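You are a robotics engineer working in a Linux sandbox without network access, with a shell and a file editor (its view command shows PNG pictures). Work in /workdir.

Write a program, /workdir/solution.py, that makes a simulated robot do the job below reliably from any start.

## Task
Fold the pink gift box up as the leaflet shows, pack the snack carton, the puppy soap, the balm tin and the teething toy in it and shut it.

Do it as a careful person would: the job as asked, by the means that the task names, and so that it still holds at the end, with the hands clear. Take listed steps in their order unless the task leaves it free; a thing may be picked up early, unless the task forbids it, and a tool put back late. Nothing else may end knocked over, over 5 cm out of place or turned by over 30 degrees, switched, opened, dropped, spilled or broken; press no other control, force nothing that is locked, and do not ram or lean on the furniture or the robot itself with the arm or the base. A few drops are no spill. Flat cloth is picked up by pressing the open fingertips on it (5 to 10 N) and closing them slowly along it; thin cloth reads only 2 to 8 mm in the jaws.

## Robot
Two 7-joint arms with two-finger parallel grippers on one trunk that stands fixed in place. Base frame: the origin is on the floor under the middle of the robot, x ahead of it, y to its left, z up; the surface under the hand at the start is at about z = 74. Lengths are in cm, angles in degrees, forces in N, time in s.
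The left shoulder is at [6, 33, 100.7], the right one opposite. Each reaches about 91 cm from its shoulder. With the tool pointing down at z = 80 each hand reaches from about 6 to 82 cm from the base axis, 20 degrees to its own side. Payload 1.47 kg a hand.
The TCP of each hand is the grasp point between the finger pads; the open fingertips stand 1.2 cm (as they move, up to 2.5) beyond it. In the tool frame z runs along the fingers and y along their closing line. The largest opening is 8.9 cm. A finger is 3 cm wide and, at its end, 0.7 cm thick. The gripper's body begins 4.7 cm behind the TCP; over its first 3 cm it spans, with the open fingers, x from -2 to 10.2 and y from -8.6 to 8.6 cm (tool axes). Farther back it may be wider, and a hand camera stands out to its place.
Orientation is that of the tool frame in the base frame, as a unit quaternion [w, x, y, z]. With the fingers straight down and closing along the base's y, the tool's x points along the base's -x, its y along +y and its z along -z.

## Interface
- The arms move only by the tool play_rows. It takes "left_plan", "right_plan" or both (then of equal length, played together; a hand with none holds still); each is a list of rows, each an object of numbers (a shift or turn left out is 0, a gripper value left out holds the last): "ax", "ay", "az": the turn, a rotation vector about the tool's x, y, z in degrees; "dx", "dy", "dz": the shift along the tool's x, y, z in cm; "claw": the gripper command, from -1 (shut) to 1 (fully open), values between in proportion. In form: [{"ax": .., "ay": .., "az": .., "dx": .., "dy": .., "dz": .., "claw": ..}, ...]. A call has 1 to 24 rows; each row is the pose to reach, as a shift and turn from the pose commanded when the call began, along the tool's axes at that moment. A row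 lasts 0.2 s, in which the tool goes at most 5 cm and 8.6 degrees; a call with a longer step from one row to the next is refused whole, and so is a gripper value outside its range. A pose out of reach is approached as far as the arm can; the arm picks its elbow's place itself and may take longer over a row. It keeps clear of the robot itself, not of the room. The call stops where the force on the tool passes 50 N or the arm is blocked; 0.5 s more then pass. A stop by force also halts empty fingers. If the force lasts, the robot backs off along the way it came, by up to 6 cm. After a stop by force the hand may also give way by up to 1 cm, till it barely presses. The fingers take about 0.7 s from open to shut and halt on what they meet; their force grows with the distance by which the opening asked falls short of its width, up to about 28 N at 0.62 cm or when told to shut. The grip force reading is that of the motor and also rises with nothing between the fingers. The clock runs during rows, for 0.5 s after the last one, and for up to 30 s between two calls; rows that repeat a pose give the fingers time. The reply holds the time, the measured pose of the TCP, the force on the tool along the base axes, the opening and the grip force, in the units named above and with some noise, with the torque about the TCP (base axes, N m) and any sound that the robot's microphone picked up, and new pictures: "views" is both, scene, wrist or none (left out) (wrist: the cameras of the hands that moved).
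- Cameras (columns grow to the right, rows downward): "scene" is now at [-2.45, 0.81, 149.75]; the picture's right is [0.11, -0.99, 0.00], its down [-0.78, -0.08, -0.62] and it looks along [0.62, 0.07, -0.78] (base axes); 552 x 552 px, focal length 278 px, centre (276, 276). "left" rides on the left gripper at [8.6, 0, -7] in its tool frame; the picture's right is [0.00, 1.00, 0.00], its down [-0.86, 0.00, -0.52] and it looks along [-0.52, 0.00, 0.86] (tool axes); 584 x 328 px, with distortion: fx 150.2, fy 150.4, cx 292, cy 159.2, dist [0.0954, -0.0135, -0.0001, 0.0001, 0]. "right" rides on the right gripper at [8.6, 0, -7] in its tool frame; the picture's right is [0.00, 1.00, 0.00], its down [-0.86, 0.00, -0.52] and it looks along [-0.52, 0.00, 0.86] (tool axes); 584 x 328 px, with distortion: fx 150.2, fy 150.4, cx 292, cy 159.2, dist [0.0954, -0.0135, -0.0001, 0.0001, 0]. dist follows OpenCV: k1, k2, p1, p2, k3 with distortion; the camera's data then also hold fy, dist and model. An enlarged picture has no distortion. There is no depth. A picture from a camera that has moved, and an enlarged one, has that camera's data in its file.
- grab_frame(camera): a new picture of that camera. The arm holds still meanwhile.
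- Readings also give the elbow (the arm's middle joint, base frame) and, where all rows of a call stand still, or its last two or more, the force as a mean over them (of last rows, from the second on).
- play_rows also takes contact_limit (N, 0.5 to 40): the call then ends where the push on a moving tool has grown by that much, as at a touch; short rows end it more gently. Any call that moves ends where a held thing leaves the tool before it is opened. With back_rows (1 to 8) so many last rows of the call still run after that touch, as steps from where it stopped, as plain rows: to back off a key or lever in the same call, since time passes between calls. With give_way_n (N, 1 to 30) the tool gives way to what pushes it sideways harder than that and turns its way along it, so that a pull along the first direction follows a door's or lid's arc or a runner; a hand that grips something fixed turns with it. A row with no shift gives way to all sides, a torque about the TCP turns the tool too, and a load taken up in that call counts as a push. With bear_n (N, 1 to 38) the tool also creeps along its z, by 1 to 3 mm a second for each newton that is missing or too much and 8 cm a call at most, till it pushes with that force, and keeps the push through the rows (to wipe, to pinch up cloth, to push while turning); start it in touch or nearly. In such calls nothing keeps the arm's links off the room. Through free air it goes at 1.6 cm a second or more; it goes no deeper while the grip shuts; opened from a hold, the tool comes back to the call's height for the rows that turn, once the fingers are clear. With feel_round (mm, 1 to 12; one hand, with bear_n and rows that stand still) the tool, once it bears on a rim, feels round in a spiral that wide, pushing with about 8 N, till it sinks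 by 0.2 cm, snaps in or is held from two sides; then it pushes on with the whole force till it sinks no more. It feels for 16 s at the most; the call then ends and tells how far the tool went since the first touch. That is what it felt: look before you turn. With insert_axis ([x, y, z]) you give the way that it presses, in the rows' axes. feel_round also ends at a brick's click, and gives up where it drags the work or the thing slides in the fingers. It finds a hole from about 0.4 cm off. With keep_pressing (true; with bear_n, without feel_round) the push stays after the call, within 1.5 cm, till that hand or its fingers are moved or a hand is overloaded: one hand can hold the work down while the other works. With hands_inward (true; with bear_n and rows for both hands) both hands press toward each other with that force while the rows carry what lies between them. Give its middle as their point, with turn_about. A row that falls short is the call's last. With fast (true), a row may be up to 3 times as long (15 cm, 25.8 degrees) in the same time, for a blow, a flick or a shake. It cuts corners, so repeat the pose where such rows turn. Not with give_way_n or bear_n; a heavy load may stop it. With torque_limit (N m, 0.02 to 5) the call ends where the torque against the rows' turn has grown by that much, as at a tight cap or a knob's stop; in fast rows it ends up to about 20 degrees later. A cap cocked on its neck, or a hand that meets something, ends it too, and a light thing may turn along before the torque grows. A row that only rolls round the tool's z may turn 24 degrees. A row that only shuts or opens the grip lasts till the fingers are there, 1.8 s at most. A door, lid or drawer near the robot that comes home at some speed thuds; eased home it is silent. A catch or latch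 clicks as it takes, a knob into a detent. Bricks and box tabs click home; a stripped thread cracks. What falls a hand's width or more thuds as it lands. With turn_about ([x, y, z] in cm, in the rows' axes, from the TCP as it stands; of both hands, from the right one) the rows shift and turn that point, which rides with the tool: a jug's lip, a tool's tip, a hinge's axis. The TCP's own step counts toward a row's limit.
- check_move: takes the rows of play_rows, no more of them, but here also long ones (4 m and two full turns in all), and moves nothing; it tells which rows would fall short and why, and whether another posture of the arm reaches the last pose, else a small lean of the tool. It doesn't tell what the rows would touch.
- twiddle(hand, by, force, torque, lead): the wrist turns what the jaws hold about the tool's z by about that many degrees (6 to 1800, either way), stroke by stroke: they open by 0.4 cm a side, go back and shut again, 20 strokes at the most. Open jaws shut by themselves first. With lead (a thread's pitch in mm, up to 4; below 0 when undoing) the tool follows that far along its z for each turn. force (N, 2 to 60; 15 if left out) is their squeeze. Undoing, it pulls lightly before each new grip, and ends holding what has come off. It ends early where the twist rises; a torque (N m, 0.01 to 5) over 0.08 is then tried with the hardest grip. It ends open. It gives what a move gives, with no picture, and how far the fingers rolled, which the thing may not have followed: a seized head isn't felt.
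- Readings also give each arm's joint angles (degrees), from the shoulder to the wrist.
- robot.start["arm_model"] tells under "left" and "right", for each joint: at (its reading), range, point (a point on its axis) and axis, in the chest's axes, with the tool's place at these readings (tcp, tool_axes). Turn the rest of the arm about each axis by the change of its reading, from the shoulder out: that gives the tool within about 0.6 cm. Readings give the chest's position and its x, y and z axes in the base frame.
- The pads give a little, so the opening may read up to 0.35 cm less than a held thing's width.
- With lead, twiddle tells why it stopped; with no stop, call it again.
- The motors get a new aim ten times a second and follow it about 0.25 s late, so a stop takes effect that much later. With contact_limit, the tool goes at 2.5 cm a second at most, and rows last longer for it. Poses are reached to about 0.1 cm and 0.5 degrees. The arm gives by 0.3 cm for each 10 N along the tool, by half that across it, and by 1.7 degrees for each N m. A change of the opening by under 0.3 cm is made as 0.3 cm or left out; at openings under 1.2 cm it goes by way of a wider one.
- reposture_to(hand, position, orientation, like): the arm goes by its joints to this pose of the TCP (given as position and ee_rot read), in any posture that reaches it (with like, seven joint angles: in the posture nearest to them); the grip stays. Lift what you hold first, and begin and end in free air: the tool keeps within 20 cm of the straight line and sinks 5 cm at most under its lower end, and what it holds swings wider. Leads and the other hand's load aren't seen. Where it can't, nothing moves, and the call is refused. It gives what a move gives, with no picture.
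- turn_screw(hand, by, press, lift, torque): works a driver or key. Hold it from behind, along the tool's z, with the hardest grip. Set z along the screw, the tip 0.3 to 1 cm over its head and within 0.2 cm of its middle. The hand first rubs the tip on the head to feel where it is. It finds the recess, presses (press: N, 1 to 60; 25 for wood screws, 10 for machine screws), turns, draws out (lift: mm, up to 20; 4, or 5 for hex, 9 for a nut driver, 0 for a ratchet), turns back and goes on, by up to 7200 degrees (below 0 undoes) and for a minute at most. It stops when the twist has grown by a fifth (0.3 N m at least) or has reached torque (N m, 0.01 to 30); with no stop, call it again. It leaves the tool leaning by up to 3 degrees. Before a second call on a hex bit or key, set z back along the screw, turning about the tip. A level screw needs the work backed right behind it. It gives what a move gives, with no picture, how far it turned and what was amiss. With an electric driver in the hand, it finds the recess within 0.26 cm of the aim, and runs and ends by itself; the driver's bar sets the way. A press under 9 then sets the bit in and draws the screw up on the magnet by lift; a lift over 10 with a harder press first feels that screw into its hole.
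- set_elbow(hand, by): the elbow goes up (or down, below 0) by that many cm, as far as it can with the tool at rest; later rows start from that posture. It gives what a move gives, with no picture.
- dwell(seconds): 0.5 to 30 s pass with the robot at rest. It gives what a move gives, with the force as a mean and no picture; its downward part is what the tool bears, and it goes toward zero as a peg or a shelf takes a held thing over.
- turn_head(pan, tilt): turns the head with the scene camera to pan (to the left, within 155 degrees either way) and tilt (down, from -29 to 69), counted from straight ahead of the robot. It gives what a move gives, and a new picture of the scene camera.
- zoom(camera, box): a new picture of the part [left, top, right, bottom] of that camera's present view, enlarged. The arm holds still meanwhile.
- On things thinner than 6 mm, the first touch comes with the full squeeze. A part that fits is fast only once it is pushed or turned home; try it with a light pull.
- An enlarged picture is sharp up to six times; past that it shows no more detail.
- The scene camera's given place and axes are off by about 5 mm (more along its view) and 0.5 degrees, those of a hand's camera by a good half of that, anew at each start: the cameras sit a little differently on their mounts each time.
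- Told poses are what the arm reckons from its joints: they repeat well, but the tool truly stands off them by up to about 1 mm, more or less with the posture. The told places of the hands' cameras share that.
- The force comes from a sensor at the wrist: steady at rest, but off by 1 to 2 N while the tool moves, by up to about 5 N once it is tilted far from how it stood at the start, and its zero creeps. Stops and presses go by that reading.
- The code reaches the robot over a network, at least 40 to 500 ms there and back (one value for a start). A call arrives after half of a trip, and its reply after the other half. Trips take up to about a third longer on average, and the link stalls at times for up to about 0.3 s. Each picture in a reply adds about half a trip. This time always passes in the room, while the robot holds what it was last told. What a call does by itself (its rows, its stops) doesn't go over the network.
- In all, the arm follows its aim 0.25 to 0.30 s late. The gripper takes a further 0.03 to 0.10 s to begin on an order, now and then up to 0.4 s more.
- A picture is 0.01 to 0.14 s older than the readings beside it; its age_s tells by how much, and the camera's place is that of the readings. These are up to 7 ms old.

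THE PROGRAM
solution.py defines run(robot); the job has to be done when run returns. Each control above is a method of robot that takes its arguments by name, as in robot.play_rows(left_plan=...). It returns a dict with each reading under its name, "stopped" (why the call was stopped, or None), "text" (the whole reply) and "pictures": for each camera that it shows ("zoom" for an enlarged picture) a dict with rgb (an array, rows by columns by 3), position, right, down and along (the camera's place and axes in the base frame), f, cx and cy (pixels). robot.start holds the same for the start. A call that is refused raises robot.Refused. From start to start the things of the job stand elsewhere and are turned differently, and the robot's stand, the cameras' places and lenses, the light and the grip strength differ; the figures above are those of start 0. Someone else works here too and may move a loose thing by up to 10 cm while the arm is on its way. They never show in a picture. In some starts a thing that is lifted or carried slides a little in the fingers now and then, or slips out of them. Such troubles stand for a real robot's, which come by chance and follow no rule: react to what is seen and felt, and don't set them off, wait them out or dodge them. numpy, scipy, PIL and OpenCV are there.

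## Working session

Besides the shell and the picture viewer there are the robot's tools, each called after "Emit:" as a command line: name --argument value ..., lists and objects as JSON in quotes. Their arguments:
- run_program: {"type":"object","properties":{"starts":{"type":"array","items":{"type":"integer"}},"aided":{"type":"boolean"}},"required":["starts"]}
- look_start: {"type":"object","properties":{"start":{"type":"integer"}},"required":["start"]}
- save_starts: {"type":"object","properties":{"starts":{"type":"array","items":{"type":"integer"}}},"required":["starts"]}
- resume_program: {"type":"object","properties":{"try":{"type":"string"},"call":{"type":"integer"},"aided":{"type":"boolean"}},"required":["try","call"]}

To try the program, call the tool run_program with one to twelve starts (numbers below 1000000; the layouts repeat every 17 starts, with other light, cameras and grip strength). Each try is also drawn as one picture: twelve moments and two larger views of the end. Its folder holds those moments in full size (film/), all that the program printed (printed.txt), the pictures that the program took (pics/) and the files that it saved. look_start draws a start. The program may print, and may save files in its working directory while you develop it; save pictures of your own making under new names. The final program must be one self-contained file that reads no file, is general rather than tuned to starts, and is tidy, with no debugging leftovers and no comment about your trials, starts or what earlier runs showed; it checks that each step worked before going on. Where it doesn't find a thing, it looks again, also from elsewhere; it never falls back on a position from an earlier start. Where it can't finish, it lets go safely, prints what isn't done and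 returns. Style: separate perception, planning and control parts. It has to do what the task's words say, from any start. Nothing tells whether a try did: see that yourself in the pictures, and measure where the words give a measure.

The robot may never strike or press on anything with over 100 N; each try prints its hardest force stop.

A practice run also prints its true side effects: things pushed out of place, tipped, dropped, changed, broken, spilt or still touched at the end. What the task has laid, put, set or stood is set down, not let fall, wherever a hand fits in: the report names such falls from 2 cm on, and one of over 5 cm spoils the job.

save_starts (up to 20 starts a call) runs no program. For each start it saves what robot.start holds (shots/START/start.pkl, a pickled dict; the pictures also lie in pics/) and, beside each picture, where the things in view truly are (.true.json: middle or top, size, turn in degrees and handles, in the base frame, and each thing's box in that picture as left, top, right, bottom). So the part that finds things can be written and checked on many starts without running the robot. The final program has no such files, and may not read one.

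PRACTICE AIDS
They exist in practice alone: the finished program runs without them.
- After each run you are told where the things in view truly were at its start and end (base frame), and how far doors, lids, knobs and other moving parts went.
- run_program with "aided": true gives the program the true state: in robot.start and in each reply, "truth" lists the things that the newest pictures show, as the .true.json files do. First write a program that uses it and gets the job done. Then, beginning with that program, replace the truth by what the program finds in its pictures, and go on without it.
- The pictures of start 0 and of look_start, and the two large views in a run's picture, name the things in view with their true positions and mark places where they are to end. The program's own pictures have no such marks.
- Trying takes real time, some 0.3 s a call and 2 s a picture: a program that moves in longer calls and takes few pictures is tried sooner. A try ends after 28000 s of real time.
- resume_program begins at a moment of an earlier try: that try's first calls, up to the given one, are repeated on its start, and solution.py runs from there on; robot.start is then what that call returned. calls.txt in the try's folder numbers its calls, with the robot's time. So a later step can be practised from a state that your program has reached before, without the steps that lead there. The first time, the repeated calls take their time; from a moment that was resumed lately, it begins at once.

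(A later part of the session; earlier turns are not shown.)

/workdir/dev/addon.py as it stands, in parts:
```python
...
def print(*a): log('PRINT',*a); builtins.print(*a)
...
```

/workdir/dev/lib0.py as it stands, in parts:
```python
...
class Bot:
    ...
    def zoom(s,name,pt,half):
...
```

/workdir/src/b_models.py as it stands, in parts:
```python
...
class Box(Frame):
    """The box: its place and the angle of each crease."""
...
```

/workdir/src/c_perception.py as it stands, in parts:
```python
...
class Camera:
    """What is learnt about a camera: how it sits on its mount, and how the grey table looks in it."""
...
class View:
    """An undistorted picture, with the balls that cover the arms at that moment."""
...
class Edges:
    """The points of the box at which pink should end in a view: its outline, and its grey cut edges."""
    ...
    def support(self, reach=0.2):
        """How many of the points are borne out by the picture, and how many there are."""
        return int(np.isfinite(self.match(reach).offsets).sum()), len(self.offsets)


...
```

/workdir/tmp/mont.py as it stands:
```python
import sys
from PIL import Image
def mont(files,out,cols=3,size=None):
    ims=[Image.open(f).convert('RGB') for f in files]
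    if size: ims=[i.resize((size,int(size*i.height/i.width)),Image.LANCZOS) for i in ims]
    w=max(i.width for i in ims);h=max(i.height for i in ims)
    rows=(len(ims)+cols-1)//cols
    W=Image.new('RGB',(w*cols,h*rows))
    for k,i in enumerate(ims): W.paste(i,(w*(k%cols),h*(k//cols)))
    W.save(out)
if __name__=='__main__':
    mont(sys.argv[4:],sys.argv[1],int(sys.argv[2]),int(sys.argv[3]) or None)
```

Emit:
run_program --starts '[1,6,12]' --aided true

```text
start 1: the program ran to its end; ended at 51 s after 54 calls; force stops 0; side effects: gift box is still touched; gift box back is still touched; picture: runs/038_start1/film.png
truly, at the start (base frame, cm): pink gift box middle [65.4, 27.5, 74.1], turned 42.0 degrees; snack carton middle [74.3, -18.3, 75.8], turned -79.0 degrees; pink gift box inside top [65.1, 27.8, 74.3], turned 42.0 degrees; puppy soap middle [80.2, -13.2, 75.7], turned -72.0 degrees; balm tin middle [66.7, -16.2, 75.7], turned -76.0 degrees; teething toy middle [61.5, -21.3, 75.7], turned -71.0 degrees; pink gift box left inner wall middle [51.8, 15.4, 74.1], turned to 0.0 degrees (shut 90.0, open 0.0); pink gift box left wall top middle [54.2, 17.6, 74.1], turned to 0.0 degrees (shut 90.0, open 0.0); pink gift box left back ear middle [51.3, 26.6, 74.1], turned to 0.0 degrees (shut 90.0, open 0.0); pink gift box left outer wall middle [56.6, 19.7, 74.1], turned to -0.0 degrees (shut 90.0, open 0.0); pink gift box left lid wing middle [46.4, 34.1, 74.1], turned to 0.0 degrees (shut 90.0, open 0.0); pink gift box left front ear middle [62.8, 13.7, 74.1], turned to -0.0 degrees (shut 90.0, open 0.0); pink gift box back wall middle [59.5, 34.1, 74.1], turned to -0.0 degrees (shut 90.0, open 0.0); pink gift box lid middle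 [53.8, 40.6, 74.1], turned to -0.0 degrees (shut 90.0, open 0.0); pink gift box front wall middle [71.2, 21.0, 74.1], turned to 0.0 degrees (shut 90.0, open 0.0); pink gift box tuck flap middle [48.3, 46.7, 74.1], turned to 0.0 degrees (shut 90.0, open 0.0)
truly, at the end (base frame, cm): pink gift box middle [62.5, 17.4, 74.1], turned -1.0 degrees; snack carton middle [74.3, -18.3, 75.8], turned -79.0 degrees; pink gift box inside top [62.5, 17.8, 74.3], turned -1.0 degrees; puppy soap middle [80.2, -13.2, 75.7], turned -72.0 degrees; balm tin middle [66.7, -16.2, 75.7], turned -76.0 degrees; teething toy middle [61.5, -21.3, 75.7], turned -71.0 degrees; pink gift box back wall middle [62.6, 26.3, 74.1], turned to -0.0 degrees (shut 90.0, open 0.0); pink gift box left back ear middle [51.5, 26.3, 74.2], turned to 0.0 degrees (shut 90.0, open 0.0); pink gift box left outer wall middle [50.7, 17.6, 74.2], turned to 0.0 degrees (shut 90.0, open 0.0); pink gift box front wall middle [62.3, 8.7, 74.2], turned to 0.0 degrees (shut 90.0, open 0.0); pink gift box lid middle [62.7, 34.9, 74.1], turned to 0.0 degrees (shut 90.0, open 0.0); pink gift box left wall top middle [47.5, 17.7, 74.2], turned to -0.0 degrees (shut 90.0, open 0.0); pink gift box right back ear middle [73.7, 25.9, 74.2], turned to 0.0 degrees (shut 90.0, open 0.0); pink gift box right outer wall middle [74.2, 17.3, 74.2], turned to 0.0 degrees (shut 90.0, open 0.0); pink gift box left lid wing middle [52.9, 35.1, 74.2], turned to 0.0 degrees (shut 90.0, open 0.0); pink gift box left front ear middle [51.2, 8.9, 74.2], turned to 0.0 degrees (shut 90.0, open 0.0)
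truly, parts that move: pink gift box left inner wall turns from 90 (shut) to 0 (open) degrees: 0 at the start, 0 to 0 on the way, 0 at the end; pink gift box left wall top turns from 90 (shut) to 0 (open) degrees: 0 at the start, 0 to 0 on the way, -0 at the end; pink gift box left back ear turns from 90 (shut) to 0 (open) degrees: 0 at the start, 0 to 0 on the way, 0 at the end; pink gift box left outer wall turns from 90 (shut) to 0 (open) degrees: -0 at the start, -0 to -0 on the way, 0 at the end; pink gift box left lid wing turns from 90 (shut) to 0 (open) degrees: 0 at the start, 0 to 0 on the way, 0 at the end; pink gift box left front ear turns from 90 (shut) to 0 (open) degrees: -0 at the start, -0 to -0 on the way, 0 at the end; pink gift box back wall turns from 90 (shut) to 0 (open) degrees: -0 at the start, -0 to -0 on the way, -0 at the end; pink gift box lid turns from 90 (shut) to 0 (open) degrees: -0 at the start, -0 to -0 on the way, 0 at the end

start 6: the program ran to its end; ended at 118 s after 111 calls; force stops 0; side effects: none; picture: runs/038_start6/film.png
truly, at the start (base frame, cm): pink gift box middle [61.0, 19.5, 74.1], turned -139.0 degrees; snack carton middle [67.0, -24.9, 75.8], turned -105.0 degrees; pink gift box inside top [61.2, 19.2, 74.3], turned -139.0 degrees; puppy soap middle [74.6, -22.9, 75.7], turned -98.0 degrees; balm tin middle [61.2, -19.7, 75.7], turned -102.0 degrees; teething toy middle [54.2, -22.0, 75.7], turned -97.0 degrees; pink gift box right inner wall middle [47.2, 7.6, 74.1], turned to 0.0 degrees (shut 90.0, open 0.0); pink gift box right wall top middle [49.6, 9.7, 74.1], turned to 0.0 degrees (shut 90.0, open 0.0); pink gift box right front ear middle [46.9, 18.8, 74.1], turned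 to -0.0 degrees (shut 90.0, open 0.0); pink gift box right outer wall middle [52.1, 11.8, 74.1], turned to -0.0 degrees (shut 90.0, open 0.0); pink gift box right back ear middle [58.2, 5.7, 74.1], turned to 0.0 degrees (shut 90.0, open 0.0); pink gift box front wall middle [55.2, 26.1, 74.1], turned to 0.0 degrees (shut 90.0, open 0.0); pink gift box back wall middle [66.7, 12.8, 74.1], turned to -0.0 degrees (shut 90.0, open 0.0); pink gift box right lid wing middle [65.0, -0.3, 74.1], turned to 0.0 degrees (shut 90.0, open 0.0); pink gift box left front ear middle [63.7, 33.3, 74.1], turned to -0.0 degrees (shut 90.0, open 0.0); pink gift box lid middle [72.4, 6.3, 74.1], turned to -0.0 degrees (shut 90.0, open 0.0)
truly, at the end (base frame, cm): pink gift box middle [41.9, 18.2, 74.2], turned -92.0 degrees; snack carton middle [67.0, -24.9, 75.8], turned -105.0 degrees; pink gift box inside top [42.3, 18.1, 74.3], turned -92.0 degrees; puppy soap middle [74.6, -22.9, 75.7], turned -98.0 degrees; balm tin middle [61.2, -19.7, 75.7], turned -102.0 degrees; teething toy middle [54.2, -22.0, 75.7], turned -97.0 degrees; pink gift box back wall middle [50.7, 17.9, 74.2], turned to -0.0 degrees (shut 90.0, open 0.0); pink gift box left back ear middle [50.9, 29.0, 74.2], turned to 0.0 degrees (shut 90.0, open 0.0); pink gift box right back ear middle [50.2, 6.8, 74.2], turned to 0.0 degrees (shut 90.0, open 0.0); pink gift box lid middle [59.3, 17.6, 74.2], turned to 0.0 degrees (shut 90.0, open 0.0); pink gift box left outer wall middle [42.2, 29.9, 74.2], turned to 0.0 degrees (shut 90.0, open 0.0); pink gift box right outer wall middle [41.5, 6.4, 74.2], turned to 0.0 degrees (shut 90.0, open 0.0); pink gift box front wall middle [33.1, 18.4, 74.2], turned to 0.0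 degrees (shut 90.0, open 0.0); pink gift box left lid wing middle [59.7, 27.4, 74.2], turned to 0.0 degrees (shut 90.0, open 0.0); pink gift box left wall top middle [42.3, 33.1, 74.2], turned to -0.0 degrees (shut 90.0, open 0.0); pink gift box right lid wing middle [59.1, 7.8, 74.2], turned to 0.0 degrees (shut 90.0, open 0.0)
truly, parts that move: pink gift box right inner wall turns from 90 (shut) to 0 (open) degrees: 0 at the start, 0 to 0 on the way, -0 at the end; pink gift box right wall top turns from 90 (shut) to 0 (open) degrees: 0 at the start, 0 to 0 on the way, -0 at the end; pink gift box right front ear turns from 90 (shut) to 0 (open) degrees: -0 at the start, -0 to -0 on the way, 0 at the end; pink gift box right outer wall turns from 90 (shut) to 0 (open) degrees: -0 at the start, -0 to -0 on the way, 0 at the end; pink gift box right back ear turns from 90 (shut) to 0 (open) degrees: 0 at the start, 0 to 0 on the way, 0 at the end; pink gift box front wall turns from 90 (shut) to 0 (open) degrees: 0 at the start, 0 to 0 on the way, 0 at the end; pink gift box back wall turns from 90 (shut) to 0 (open) degrees: -0 at the start, -0 to -0 on the way, -0 at the end; pink gift box right lid wing turns from 90 (shut) to 0 (open) degrees: 0 at the start, 0 to 0 on the way, 0 at the end

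start 12: the program ran to its end; ended at 142 s after 87 calls; force stops 0; side effects: none; picture: runs/038_start12/film.png
truly, at the start (base frame, cm): pink gift box middle [57.1, 24.2, 74.1], turned -109.0 degrees; snack carton middle [64.3, -8.5, 75.8], turned 26.0 degrees; pink gift box inside top [57.5, 24.1, 74.3], turned -109.0 degrees; puppy soap middle [57.9, -4.0, 75.7], turned 33.0 degrees; balm tin middle [64.1, -16.4, 75.7], turned 29.0 degrees; teething toy middle [70.5, -20.2, 75.7], turned 34.0 degrees; pink gift box right front ear middle [45.3, 16.5, 74.1], turned to -0.0 degrees (shut 90.0, open 0.0); pink gift box front wall middle [48.8, 27.0, 74.1], turned to 0.0 degrees (shut 90.0, open 0.0); pink gift box right outer wall middle [53.3, 13.1, 74.1], turned to -0.0 degrees (shut 90.0, open 0.0); pink gift box right wall top middle [52.3, 10.0, 74.1], turned to 0.0 degrees (shut 90.0, open 0.0); pink gift box right inner wall middle [51.3, 7.0, 74.1], turned to 0.0 degrees (shut 90.0, open 0.0); pink gift box left front ear middle [52.4, 37.5, 74.1], turned to -0.0 degrees (shut 90.0, open 0.0); gift goods board middle [64.5, -11.8, 74.6], turned 29.0 degrees; pink gift box right back ear middle [61.7, 10.9, 74.1], turned to 0.0 degrees (shut 90.0, open 0.0); pink gift box left outer wall middle [60.8, 35.3, 74.1], turned to -0.0 degrees (shut 90.0, open 0.0); pink gift box back wall middle [65.4, 21.4, 74.1], turned to -0.0 degrees (shut 90.0, open 0.0)
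truly, at the end (base frame, cm): pink gift box middle [42.2, 19.4, 74.2], turned -91.0 degrees; snack carton middle [64.3, -8.5, 75.8], turned 26.0 degrees; pink gift box inside top [42.6, 19.4, 74.3], turned -91.0 degrees; puppy soap middle [57.9, -4.0, 75.7], turned 33.0 degrees; balm tin middle [64.1, -16.4, 75.7], turned 29.0 degrees; teething toy middle [70.5, -20.2, 75.7], turned 34.0 degrees; gift goods board middle [64.5, -11.8, 74.6], turned 29.0 degrees; pink gift box left inner wall middle [42.5, 37.5, 74.2], turned to -0.0 degrees (shut 90.0, open 0.0); pink gift box left wall top middle [42.4, 34.4, 74.2], turned to -0.0 degrees (shut 90.0, open 0.0); pink gift box left outer wall middle [42.4, 31.1, 74.2], turned to 0.0 degrees (shut 90.0, open 0.0); pink gift box left front ear middle [33.7, 30.6, 74.2], turned to 0.0 degrees (shut 90.0, open 0.0); pink gift box right lid wing middle [59.7, 9.3, 74.2], turned to 0.0 degrees (shut 90.0, open 0.0); pink gift box left back ear middle [51.1, 30.4, 74.2], turned to 0.0 degrees (shut 90.0, open 0.0); pink gift box right back ear middle [50.8, 8.2, 74.2], turned to 0.0 degrees (shut 90.0, open 0.0); pink gift box right inner wall middle [42.0, 1.2, 74.2], turned to -0.0 degrees (shut 90.0, open 0.0); pink gift box front wall middle [33.5, 19.5, 74.2], turned to 0.0 degrees (shut 90.0, open 0.0)
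truly, parts that move: pink gift box right front ear turns from 90 (shut) to 0 (open) degrees: -0 at the start, -0 to -0 on the way, 0 at the end; pink gift box front wall turns from 90 (shut) to 0 (open) degrees: 0 at the start, 0 to 0 on the way, 0 at the end; pink gift box right outer wall turns from 90 (shut) to 0 (open) degrees: -0 at the start, -0 to -0 on the way, 0 at the end; pink gift box right wall top turns from 90 (shut) to 0 (open) degrees: 0 at the start, 0 to 0 on the way, -0 at the end; pink gift box right inner wall turns from 90 (shut) to 0 (open) degrees: 0 at the start, 0 to 0 on the way, -0 at the end; pink gift box left front ear turns from 90 (shut) to 0 (open) degrees: -0 at the start, -0 to -0 on the way, 0 at the end; pink gift box right back ear turns from 90 (shut) to 0 (open) degrees: 0 at the start, 0 to 0 on the way, 0 at the end; pink gift box left outer wall turns from 90 (shut) to 0 (open) degrees: -0 at the start, -0 to -0 on the way, 0 at the end
```

```bash
cd /workdir; for s in 1 6 12; do echo == $s; grep -v "left the tool" runs/038_start$s/log.txt | cut -c1-170 | sed 's/slide_blank/sb/' | grep -v -e '^  '; done; python3 tmp/mont.py tmp/a.png 5 330 runs/038_start{1,12}/clutter.png $(ls runs/038_start1/pics/*zoom.png | sed -n '1p;8p;9p')
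```

```text
== 1
6 _survey.survey.find_box NOFIT scene (195, 389) e(0.43 0.23 -0.6)
edge 50.4 -90.0 work [52.4 18. ] e(0.33 0.15 -0.7)
11 sb.hover -9.3 13.6 131.3 e(0.58 -0.19 -0.7) 165/287
16 sb.track NOFIT scene (27, 291) e(-5.45 -2.89 -40.5)
19 sb -3.5 12.5 109.4 e(0.50 -0.26 -0.6) 164/288
21 sb -3.5 12.4 109.4 e(0.52 -0.22 0.4) 174/299
23 sb.hover -3.5 12.5 109.4 e(0.57 -0.21 0.4) 174/312
28 sb.track NOFIT scene (31, 283) e(-7.07 0.20 -41.6)
30 sb.track.find_box NOFIT scene (138, 287) e(0.23 -0.18 -0.0)
32 sb.track.find_box NOFIT scene (139, 287) e(0.23 -0.18 -0.0)
34 sb.track.find_box NOFIT right (11, 162) e(-17.28 5.60 129.6)
37 sb.track NOFIT scene (136, 287) e(0.22 -0.18 -0.0)
39 sb.track.find_box NOFIT scene (137, 287) e(0.22 -0.18 0.0)
41 sb.track.find_box NOFIT scene (140, 287) e(0.22 -0.18 -0.0)
43 sb.track.find_box NOFIT right (12, 156) e(-16.93 5.83 127.9)
46 sb.track NOFIT scene (138, 287) e(0.23 -0.18 -0.0)
48 sb.track.find_box NOFIT scene (141, 287) e(0.21 -0.18 -0.1)
50 sb.track.find_box NOFIT scene (135, 287) e(0.21 -0.18 -0.0)
52 sb.track.find_box NOFIT right (11, 159) e(-17.07 5.66 128.9)
<run_path>.Unfinished: the box does not look as it should

END calls 54 t 39.2
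== 6
edge 39.2 -90.0 work [41.2 18. ] e(-0.79 0.04 -0.1)
10 sb.hover -1.5 19.0 -49.0 e(-0.84 0.03 -0.0) 274/290
15 sb -2.4 4.4 -17.8 e(-0.76 -0.01 0.2) 258/285
17 sb -1.5 0.6 -8.7 e(-0.84 -0.01 0.3) 237/282
19 sb -1.0 0.1 -7.1 e(-0.86 -0.05 -0.1) 226/278
21 sb -1.0 0.1 -7.2 e(-0.85 -0.05 -0.2) 233/279
23 sb.hover -1.0 0.1 -7.4 e(-0.82 0.01 -0.4) 275/325
27 sb -0.9 0.1 -6.9 e(-0.82 -0.05 0.1) 247/289
29 sb -0.8 0.1 -6.9 e(-0.83 -0.06 0.1) 242/288
31 sb -0.9 0.1 -6.9 e(-0.84 -0.05 0.1) 241/286
33 sb -0.9 0.1 -6.9 e(-0.84 -0.04 0.1) 237/284
35 sb -0.8 0.1 -6.8 e(-0.85 -0.05 0.2) 242/283
38 sb -0.9 0.1 -6.8 e(-0.82 -0.04 0.2) 261/310
40 sb.hover -0.9 0.1 -6.9 e(-0.79 -0.01 0.1) 272/324
44 sb -0.7 0.1 -6.5 e(-0.82 -0.06 0.5) 245/288
46 sb -0.7 0.1 -6.5 e(-0.82 -0.07 0.5) 247/287
48 sb -0.7 0.1 -6.4 e(-0.83 -0.08 0.6) 246/285
50 sb -0.7 0.0 -6.3 e(-0.86 -0.08 0.7) 242/284
52 sb -0.7 0.1 -6.0 e(-0.86 -0.03 -0.0) 245/282
55 sb -0.7 0.1 -6.1 e(-0.87 0.01 -0.1) 259/309
57 sb.hover -0.7 0.2 -6.2 e(-0.84 0.03 -0.2) 277/325
61 sb -0.7 0.1 -5.9 e(-0.88 -0.05 0.1) 250/287
63 sb -0.6 -0.1 -5.2 e(-0.83 -0.10 0.8) 247/286
65 sb -0.6 -0.1 -5.2 e(-0.85 -0.09 0.8) 245/285
67 sb -0.4 0.1 -4.3 e(-0.82 -0.05 0.7) 245/284
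69 sb -0.5 0.1 -3.6 e(-0.88 -0.05 0.4) 247/284
71 sb -0.4 0.1 -3.6 e(-0.88 -0.05 0.4) 245/282
74 sb -0.5 0.0 -3.6 e(-0.85 -0.03 0.4) 266/310
76 sb.hover -0.5 0.1 -3.7 e(-0.84 -0.01 0.3) 287/324
80 sb -0.3 0.0 -3.3 e(-0.88 -0.04 0.7) 250/287
82 sb -0.3 0.0 -3.1 e(-0.89 0.01 -0.1) 248/287
84 sb -0.4 0.0 -3.0 e(-0.85 -0.02 -0.0) 252/287
86 sb -0.4 0.1 -2.9 e(-0.85 -0.02 0.1) 252/287
88 sb -0.3 0.0 -2.9 e(-0.87 -0.05 0.1) 248/285
90 sb -0.2 -0.0 -2.7 e(-0.83 -0.08 0.3) 248/284
93 sb -0.2 -0.1 -2.8 e(-0.79 -0.07 0.2) 268/313
95 sb.hover -0.2 -0.1 -2.9 e(-0.79 -0.05 0.1) 290/324
99 sb -0.2 0.0 -2.3 e(-0.85 -0.03 0.7) 251/289
101 sb -0.2 0.1 -2.1 e(-0.83 -0.02 -0.1) 250/289
103 sb -0.3 0.0 -2.1 e(-0.79 0.00 -0.1) 250/288
105 sb -0.3 0.0 -2.1 e(-0.78 -0.00 -0.1) 248/287
107 sb -0.1 -0.1 -1.7 e(-0.81 -0.01 0.3) 249/287
109 sb -0.1 -0.1 -1.6 e(-0.83 -0.04 0.4) 246/286
111 sb -0.1 -0.2 -1.6 e(-0.86 -0.06 0.4) 274/315
Traceback (most recent call last):
<run_path>.Unfinished: could not slide

END calls 111 t 117.2
== 12
edge 39.3 -89.6 work [41.3  19.51] e(-0.71 0.21 0.8)
9 sb.hover -4.8 15.1 -18.6 e(-0.75 0.22 0.8) 300/325
14 sb.track NOFIT scene (46, 310) e(-3.50 -0.14 19.7)
17 sb -5.4 8.3 -16.7 e(-0.72 0.14 0.7) 270/294
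20 sb.track NOFIT scene (37, 288) e(-2.61 -0.40 12.9)
23 sb -4.1 3.1 -14.8 e(-0.80 0.03 0.6) 262/289
26 sb -4.1 3.0 -14.9 e(-0.74 0.13 0.5) 271/292
28 sb.hover -4.1 3.0 -15.0 e(-0.70 0.13 0.4) 287/323
32 sb -1.4 0.7 -7.8 e(-0.76 0.04 0.6) 249/289
34 sb -0.8 0.1 -5.2 e(-0.80 0.09 1.2) 248/288
36 sb -0.6 -0.1 -4.6 e(-0.76 0.07 0.8) 242/287
38 sb -0.6 -0.1 -4.6 e(-0.76 0.08 0.8) 242/286
40 sb -0.4 0.0 -4.2 e(-0.77 0.06 0.2) 236/284
42 sb -0.3 0.3 -3.2 e(-0.74 0.04 0.2) 244/294
45 sb -0.3 0.3 -3.3 e(-0.74 0.04 0.1) 250/308
47 sb.hover -0.3 0.3 -3.3 e(-0.72 0.05 0.1) 283/326
51 sb -0.3 0.1 -2.7 e(-0.76 0.08 0.7) 251/297
53 sb -0.2 -0.1 -1.9 e(-0.77 0.05 0.5) 252/294
55 sb -0.2 -0.1 -1.8 e(-0.79 0.03 0.6) 259/306
57 sb -0.2 -0.0 -1.5 e(-0.73 0.10 0.9) 268/310
59 sb 0.1 0.2 -0.5 e(-0.70 0.05 0.9) 262/309
62 sb 0.1 0.2 -0.5 e(-0.69 0.05 0.9) 286/325
63 calibrate 0.1 0.2 -0.5 e(-0.69 0.05 0.9) 288/325
[ 0.12 -0.39 -0.06 -0.09  0.07  0.14] [ 0.05 -0.23  0.15  0.02 -0.42 -0.42] [ 0.08 -0.73  0.86 -0.17  0.07  0.37] 40.200000000000145 -90.0
79  0.7 0.1 -0.6 e(0.14 -0.06 0.4) 369/386
END calls 87 t 140.7
```

View /workdir/tmp/a.png

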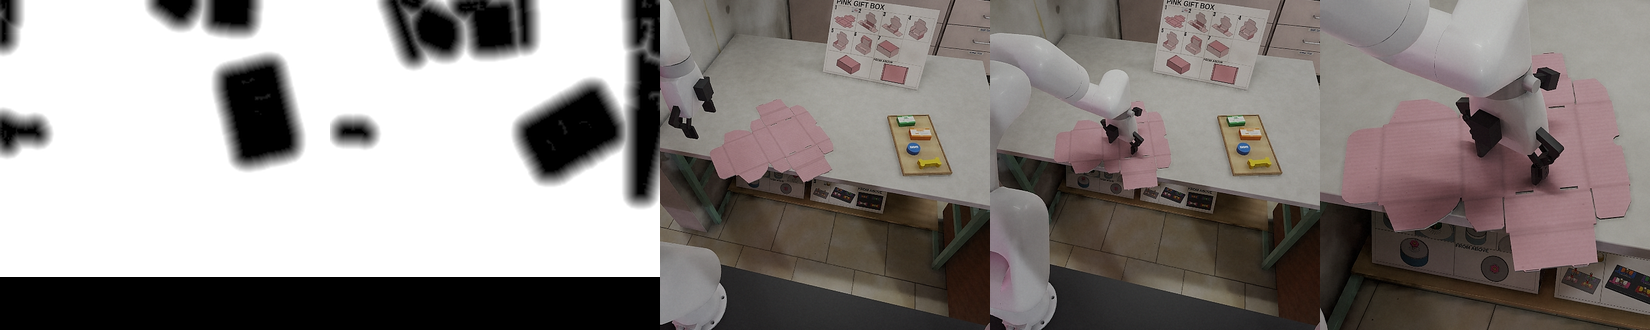

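```bash
cd /workdir; cat > tmp/off.py <<'E'
import pickle,json,glob,time,sys
exec(''.join(open(f).read() for f in sorted(glob.glob('/workdir/src/*.py'))))
np.set_printoptions(precision=2,suppress=True,linewidth=200)
def load(run):
    d='/workdir/runs/'+run; f=open(d+'/views.pkl','rb'); o=[]
    while True:
        try: o.append(pickle.load(f))
        except Exception: break
    P=sorted(glob.glob(d+'/pics/*_zoom.png'),key=lambda p:int(p.split('/')[-1].split('_')[0]))[-len(o):]
    for r,p in zip(o,P): r['file']=p
    return {r['n']:r for r in o}
def view(r,fresh=False,cam=None):
    c=cam
    if c is None:
        c=Camera.__new__(Camera); c.__dict__.update(r['cams'][r['name']])
        if fresh: c.grey=None
    p=json.load(open(r['file'][:-4]+'.json')); p['rgb']=cv2.imread(r['file'])[...,::-1]
    v=View(c,p,r['hull']); v.raw=p['rgb']; return v
def overlay(v,box=None,pink=False,tag=''):
    im=cv2.cvtColor((v.pink*255).astype(np.uint8),cv2.COLOR_GRAY2BGR) if pink else np.clip(v.raw*(170/v.camera.grey),0,255).astype(np.uint8)[...,::-1].copy()
    if box is not None:
        e=Edges(box,v); e.support()
        for p,o in zip(e.pixels,e.offsets): cv2.circle(im,tuple(np.round(p*8).astype(int)),12,(0,0,255) if np.isnan(o) else (0,200,0),-1,cv2.LINE_AA,3)
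    cv2.putText(im,str(tag),(5,22),0,.8,(0,255,255),2); return im
def save(ims,cols=3,size=552):
    ims=[cv2.resize(i,(size,size*i.shape[0]//i.shape[1]),interpolation=cv2.INTER_AREA) for i in ims]; h=max(i.shape[0] for i in ims)
    ims=[np.pad(i,((0,h-i.shape[0]),(0,0),(0,0))) for i in ims]
    while len(ims)%cols: ims.append(ims[0]*0)
    cv2.imwrite('/workdir/tmp/a.png',np.vstack([np.hstack(ims[i:i+cols]) for i in range(0,len(ims),cols)]))
E
cat > tmp/t3.py <<'E'
exec(open('/workdir/tmp/off.py').read())
L=load('038_start1'); v=view(L[8] if 8 in L else L[7]); print(v.camera.grey); b=Box(L[11]['state']); ims=[overlay(v,b,True)]
L=load('038_start12'); b=Box(L[79]['state'])
for n,r in L.items():
    if n>63:
        v=view(r); print(n,r['name'],v.raw.shape,v.f,v.camera.grey)
        if r['name']!='scene' : ims.append(overlay(v,b if n<79 else None,tag=n))
        elif n==79: ims.append(overlay(v,b,tag=n))
save(ims,4,480)
E
python3 tmp/t3.py; grep -v '^#' runs/038_start1/detail.txt | sed -n 5,18p | cut -c1-120;  grep -v '^#' runs/038_start12/detail.txt | sed -n 8,14p | cut -c1-120
```

```text
[160.15 158.34 153.07]
66 left (327, 584, 3) 264.8 [159.56 155.42 151.86]
70 left (327, 584, 3) 266.1 [159.56 155.42 151.86]
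75 right (327, 584, 3) 249.1 [177.91 169.48 164.29]
77 scene (552, 552, 3) 977.6 [185.23 188.07 187.16]
78 scene (552, 552, 3) 463.6 [185.23 188.07 187.16]
79 scene (552, 552, 3) 977.6 [185.23 188.07 187.16]
80 scene (552, 552, 3) 1512.8 [185.23 188.07 187.16]
83 right (327, 584, 3) 229.6 [177.91 169.48 164.29]
85 right (327, 584, 3) 347.7 [177.91 169.48 164.29]
87 right (327, 584, 3) 343.4 [177.91 169.48 164.29]
10 slide_blank.hover.travel L F0,0,0 w8.87
12 slide_blank L F0,0,0 w8.87
13 slide_blank L F-4,0,11 w8.91
14 slide_blank L F-0,3,10 w8.98 box(64.6,22.3,74.1 y20 t0)
15 slide_blank L F1,3,9 w8.91 box(64.4,21.8,74.2 y20 t0)
20 slide_blank L F0,0,-0 w8.87 box(64.3,21.7,74.2 y19 t0)
22 slide_blank.hover.travel L F0,-0,0 w8.87
24 slide_blank L F0,-0,1 w8.87
25 slide_blank L F-3,0,10 w8.91 box(64.4,21.7,74.1 y20 t0)
26 slide_blank L F-0,3,10 w9.01 box(62.6,17.7,74.1 y0 t0)
27 slide_blank L F1,3,8 w8.91 box(62.5,17.4,74.2 y-1 t0)
  File "solution.py", line 1359, in run
    insist('slide',f.slide_blank,6); insist('cal',b.calibrate); log(*[c.mount for c in b.link.cameras.values()],b.edge.o
    ~~~~~~^^^^^^^^^^^^^^^^^^^^^^^^^
12 slide_blank L F0,-0,10 w9.07 box(51.7,25.4,74.1 y-108 t0)
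13 slide_blank L F4,1,10 w9.00 box(50.3,24.8,74.1 y-107 t0)
18 slide_blank L F-0,0,2 w8.89 box(49.4,24.9,74.1 y-107 t0)
19 slide_blank L F2,2,8 w9.05 box(45.2,23.6,74.1 y-105 t0)
24 slide_blank L F-0,0,-0 w8.89 box(45.0,23.5,74.2 y-105 t0)
25 slide_blank L F-0,0,-0 w8.89
27 slide_blank.hover.travel L F-0,0,0 w8.89
```

View /workdir/tmp/a.png

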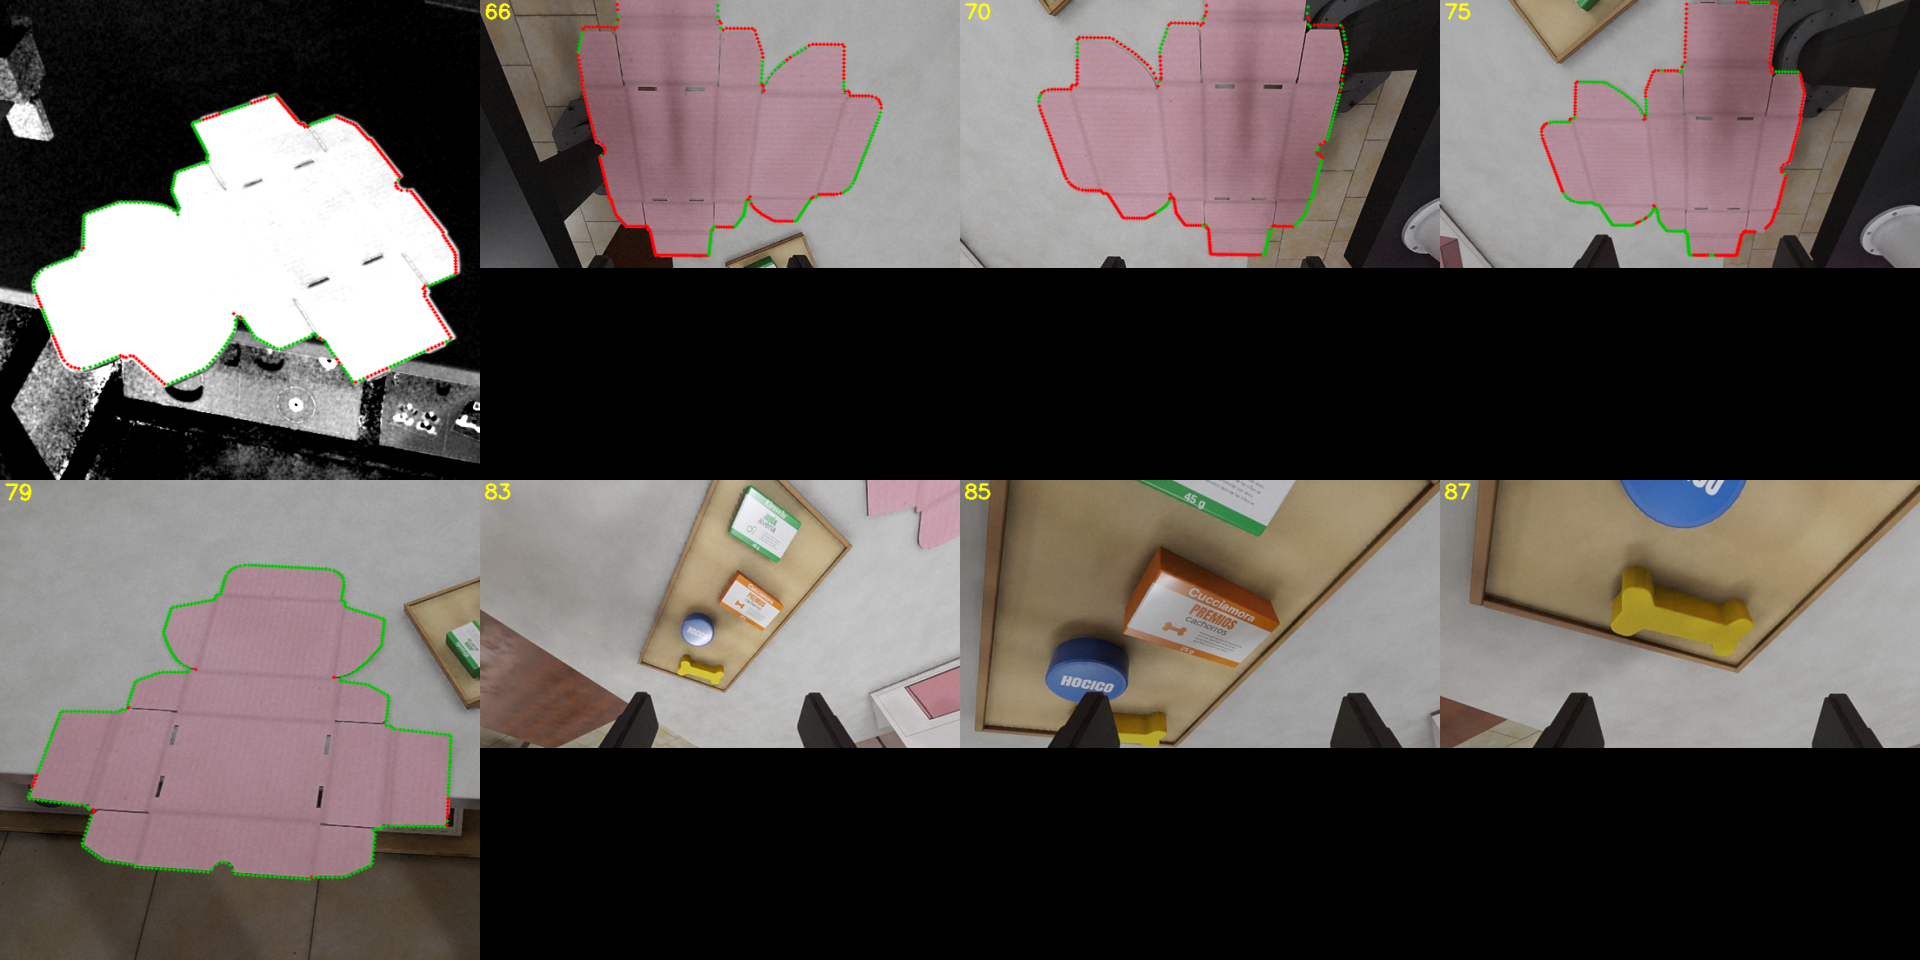

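```bash
cd /workdir; cat > tmp/t3.py <<'E'
exec(open('/workdir/tmp/off.py').read())
for run,ns in(('038_start1',(6,7,9,11,34)),('038_start6',(6,10,111)),('038_start12',(6,66,70,75,78,79,83,85))):
    L=load(run)
    for n in ns:
        n=min(L,key=lambda k:abs(k-n)); v=view(L[n],True); g=v.camera.grey; r,gg,b=np.moveaxis(v.rgb,-1,0); m=(r-gg>12)&(b-gg>-3)&(gg>90)
        print(run,n,L[n]['name'],g.round(),(g/g[1]).round(3),np.median(v.rgb[m],0).round(),np.median((r-gg)[m]).round())
for f in sorted(glob.glob('runs/032_start5/pics/*zoom.png')):
    im=cv2.imread(f)[...,::-1].astype(float); r,g,b=np.moveaxis(im,-1,0); m=(r-g>15)&(b-g>-5); print(np.percentile((r-g)[m],[5,25,50,75,95]),np.median(im[20:60,-80:-20],(0,1)))
E
python3 tmp/t3.py; awk '{if($2-p>4.5)print $0, $2-p; p=$2}' runs/038_start12/calls.txt | head -20
```

```text
038_start1 6 scene [146. 143. 137.] [1.02 1.   0.96] [180. 143. 154.] 38.0
038_start1 7 scene [160. 158. 152.] [1.01 1.   0.96] [164. 132. 140.] 33.0
038_start1 9 scene [160. 158. 152.] [1.01 1.   0.96] [164. 132. 140.] 34.0
038_start1 11 scene [152. 150. 144.] [1.01 1.   0.96] [171. 135. 146.] 36.0
038_start1 34 right [176. 171. 167.] [1.03 1.   0.97] [160. 127. 136.] 32.0
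038_start6 6 scene [160. 159. 146.] [1.01 1.   0.92] [171. 136. 146.] 35.0
038_start6 10 scene [157. 156. 143.] [1.01 1.   0.92] [171. 135. 145.] 35.0
038_start6 111 scene [163. 162. 155.] [1.   1.   0.95] [163. 128. 132.] 36.0
038_start12 6 scene [167. 169. 167.] [0.99 1.   0.99] [183. 145. 157.] 38.0
038_start12 66 left [160. 155. 152.] [1.03 1.   0.98] [163. 127. 137.] 37.0
038_start12 70 left [166. 162. 158.] [1.03 1.   0.97] [166. 129. 139.] 37.0
038_start12 75 right [178. 169. 164.] [1.05 1.   0.97] [165. 128. 138.] 37.0
038_start12 78 scene [173. 176. 174.] [0.99 1.   0.99] [171. 136. 147.] 36.0
038_start12 79 scene [174. 177. 176.] [0.99 1.   0.99] [175. 139. 150.] 36.0
038_start12 83 right [202. 192. 187.] [1.05 1.   0.97] [175. 139. 151.] 36.0
038_start12 85 right [170. 161. 156.] [1.05 1.   0.97] [205. 192. 190.] 14.0
[23. 40. 44. 52. 55.] [142.  86.  96.]
[23. 39. 41. 49. 56.] [196. 196. 186.]
[18. 38. 41. 48. 54.] [46. 45. 44.]
[23. 41. 47. 51. 54.] [202. 202. 192.]
[17. 39. 45. 50. 56.] [201. 201. 191.]
1 5.7 s reposture_to 5.7
3 12.9 s reposture_to 5.7
12 29.9 s play_rows 5.8
19 42.1 s play_rows 5.4
68 105.8 s play_rows 5.9
72 115.1 s play_rows 6.3
81 132.9 s reposture_to 5.6
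```

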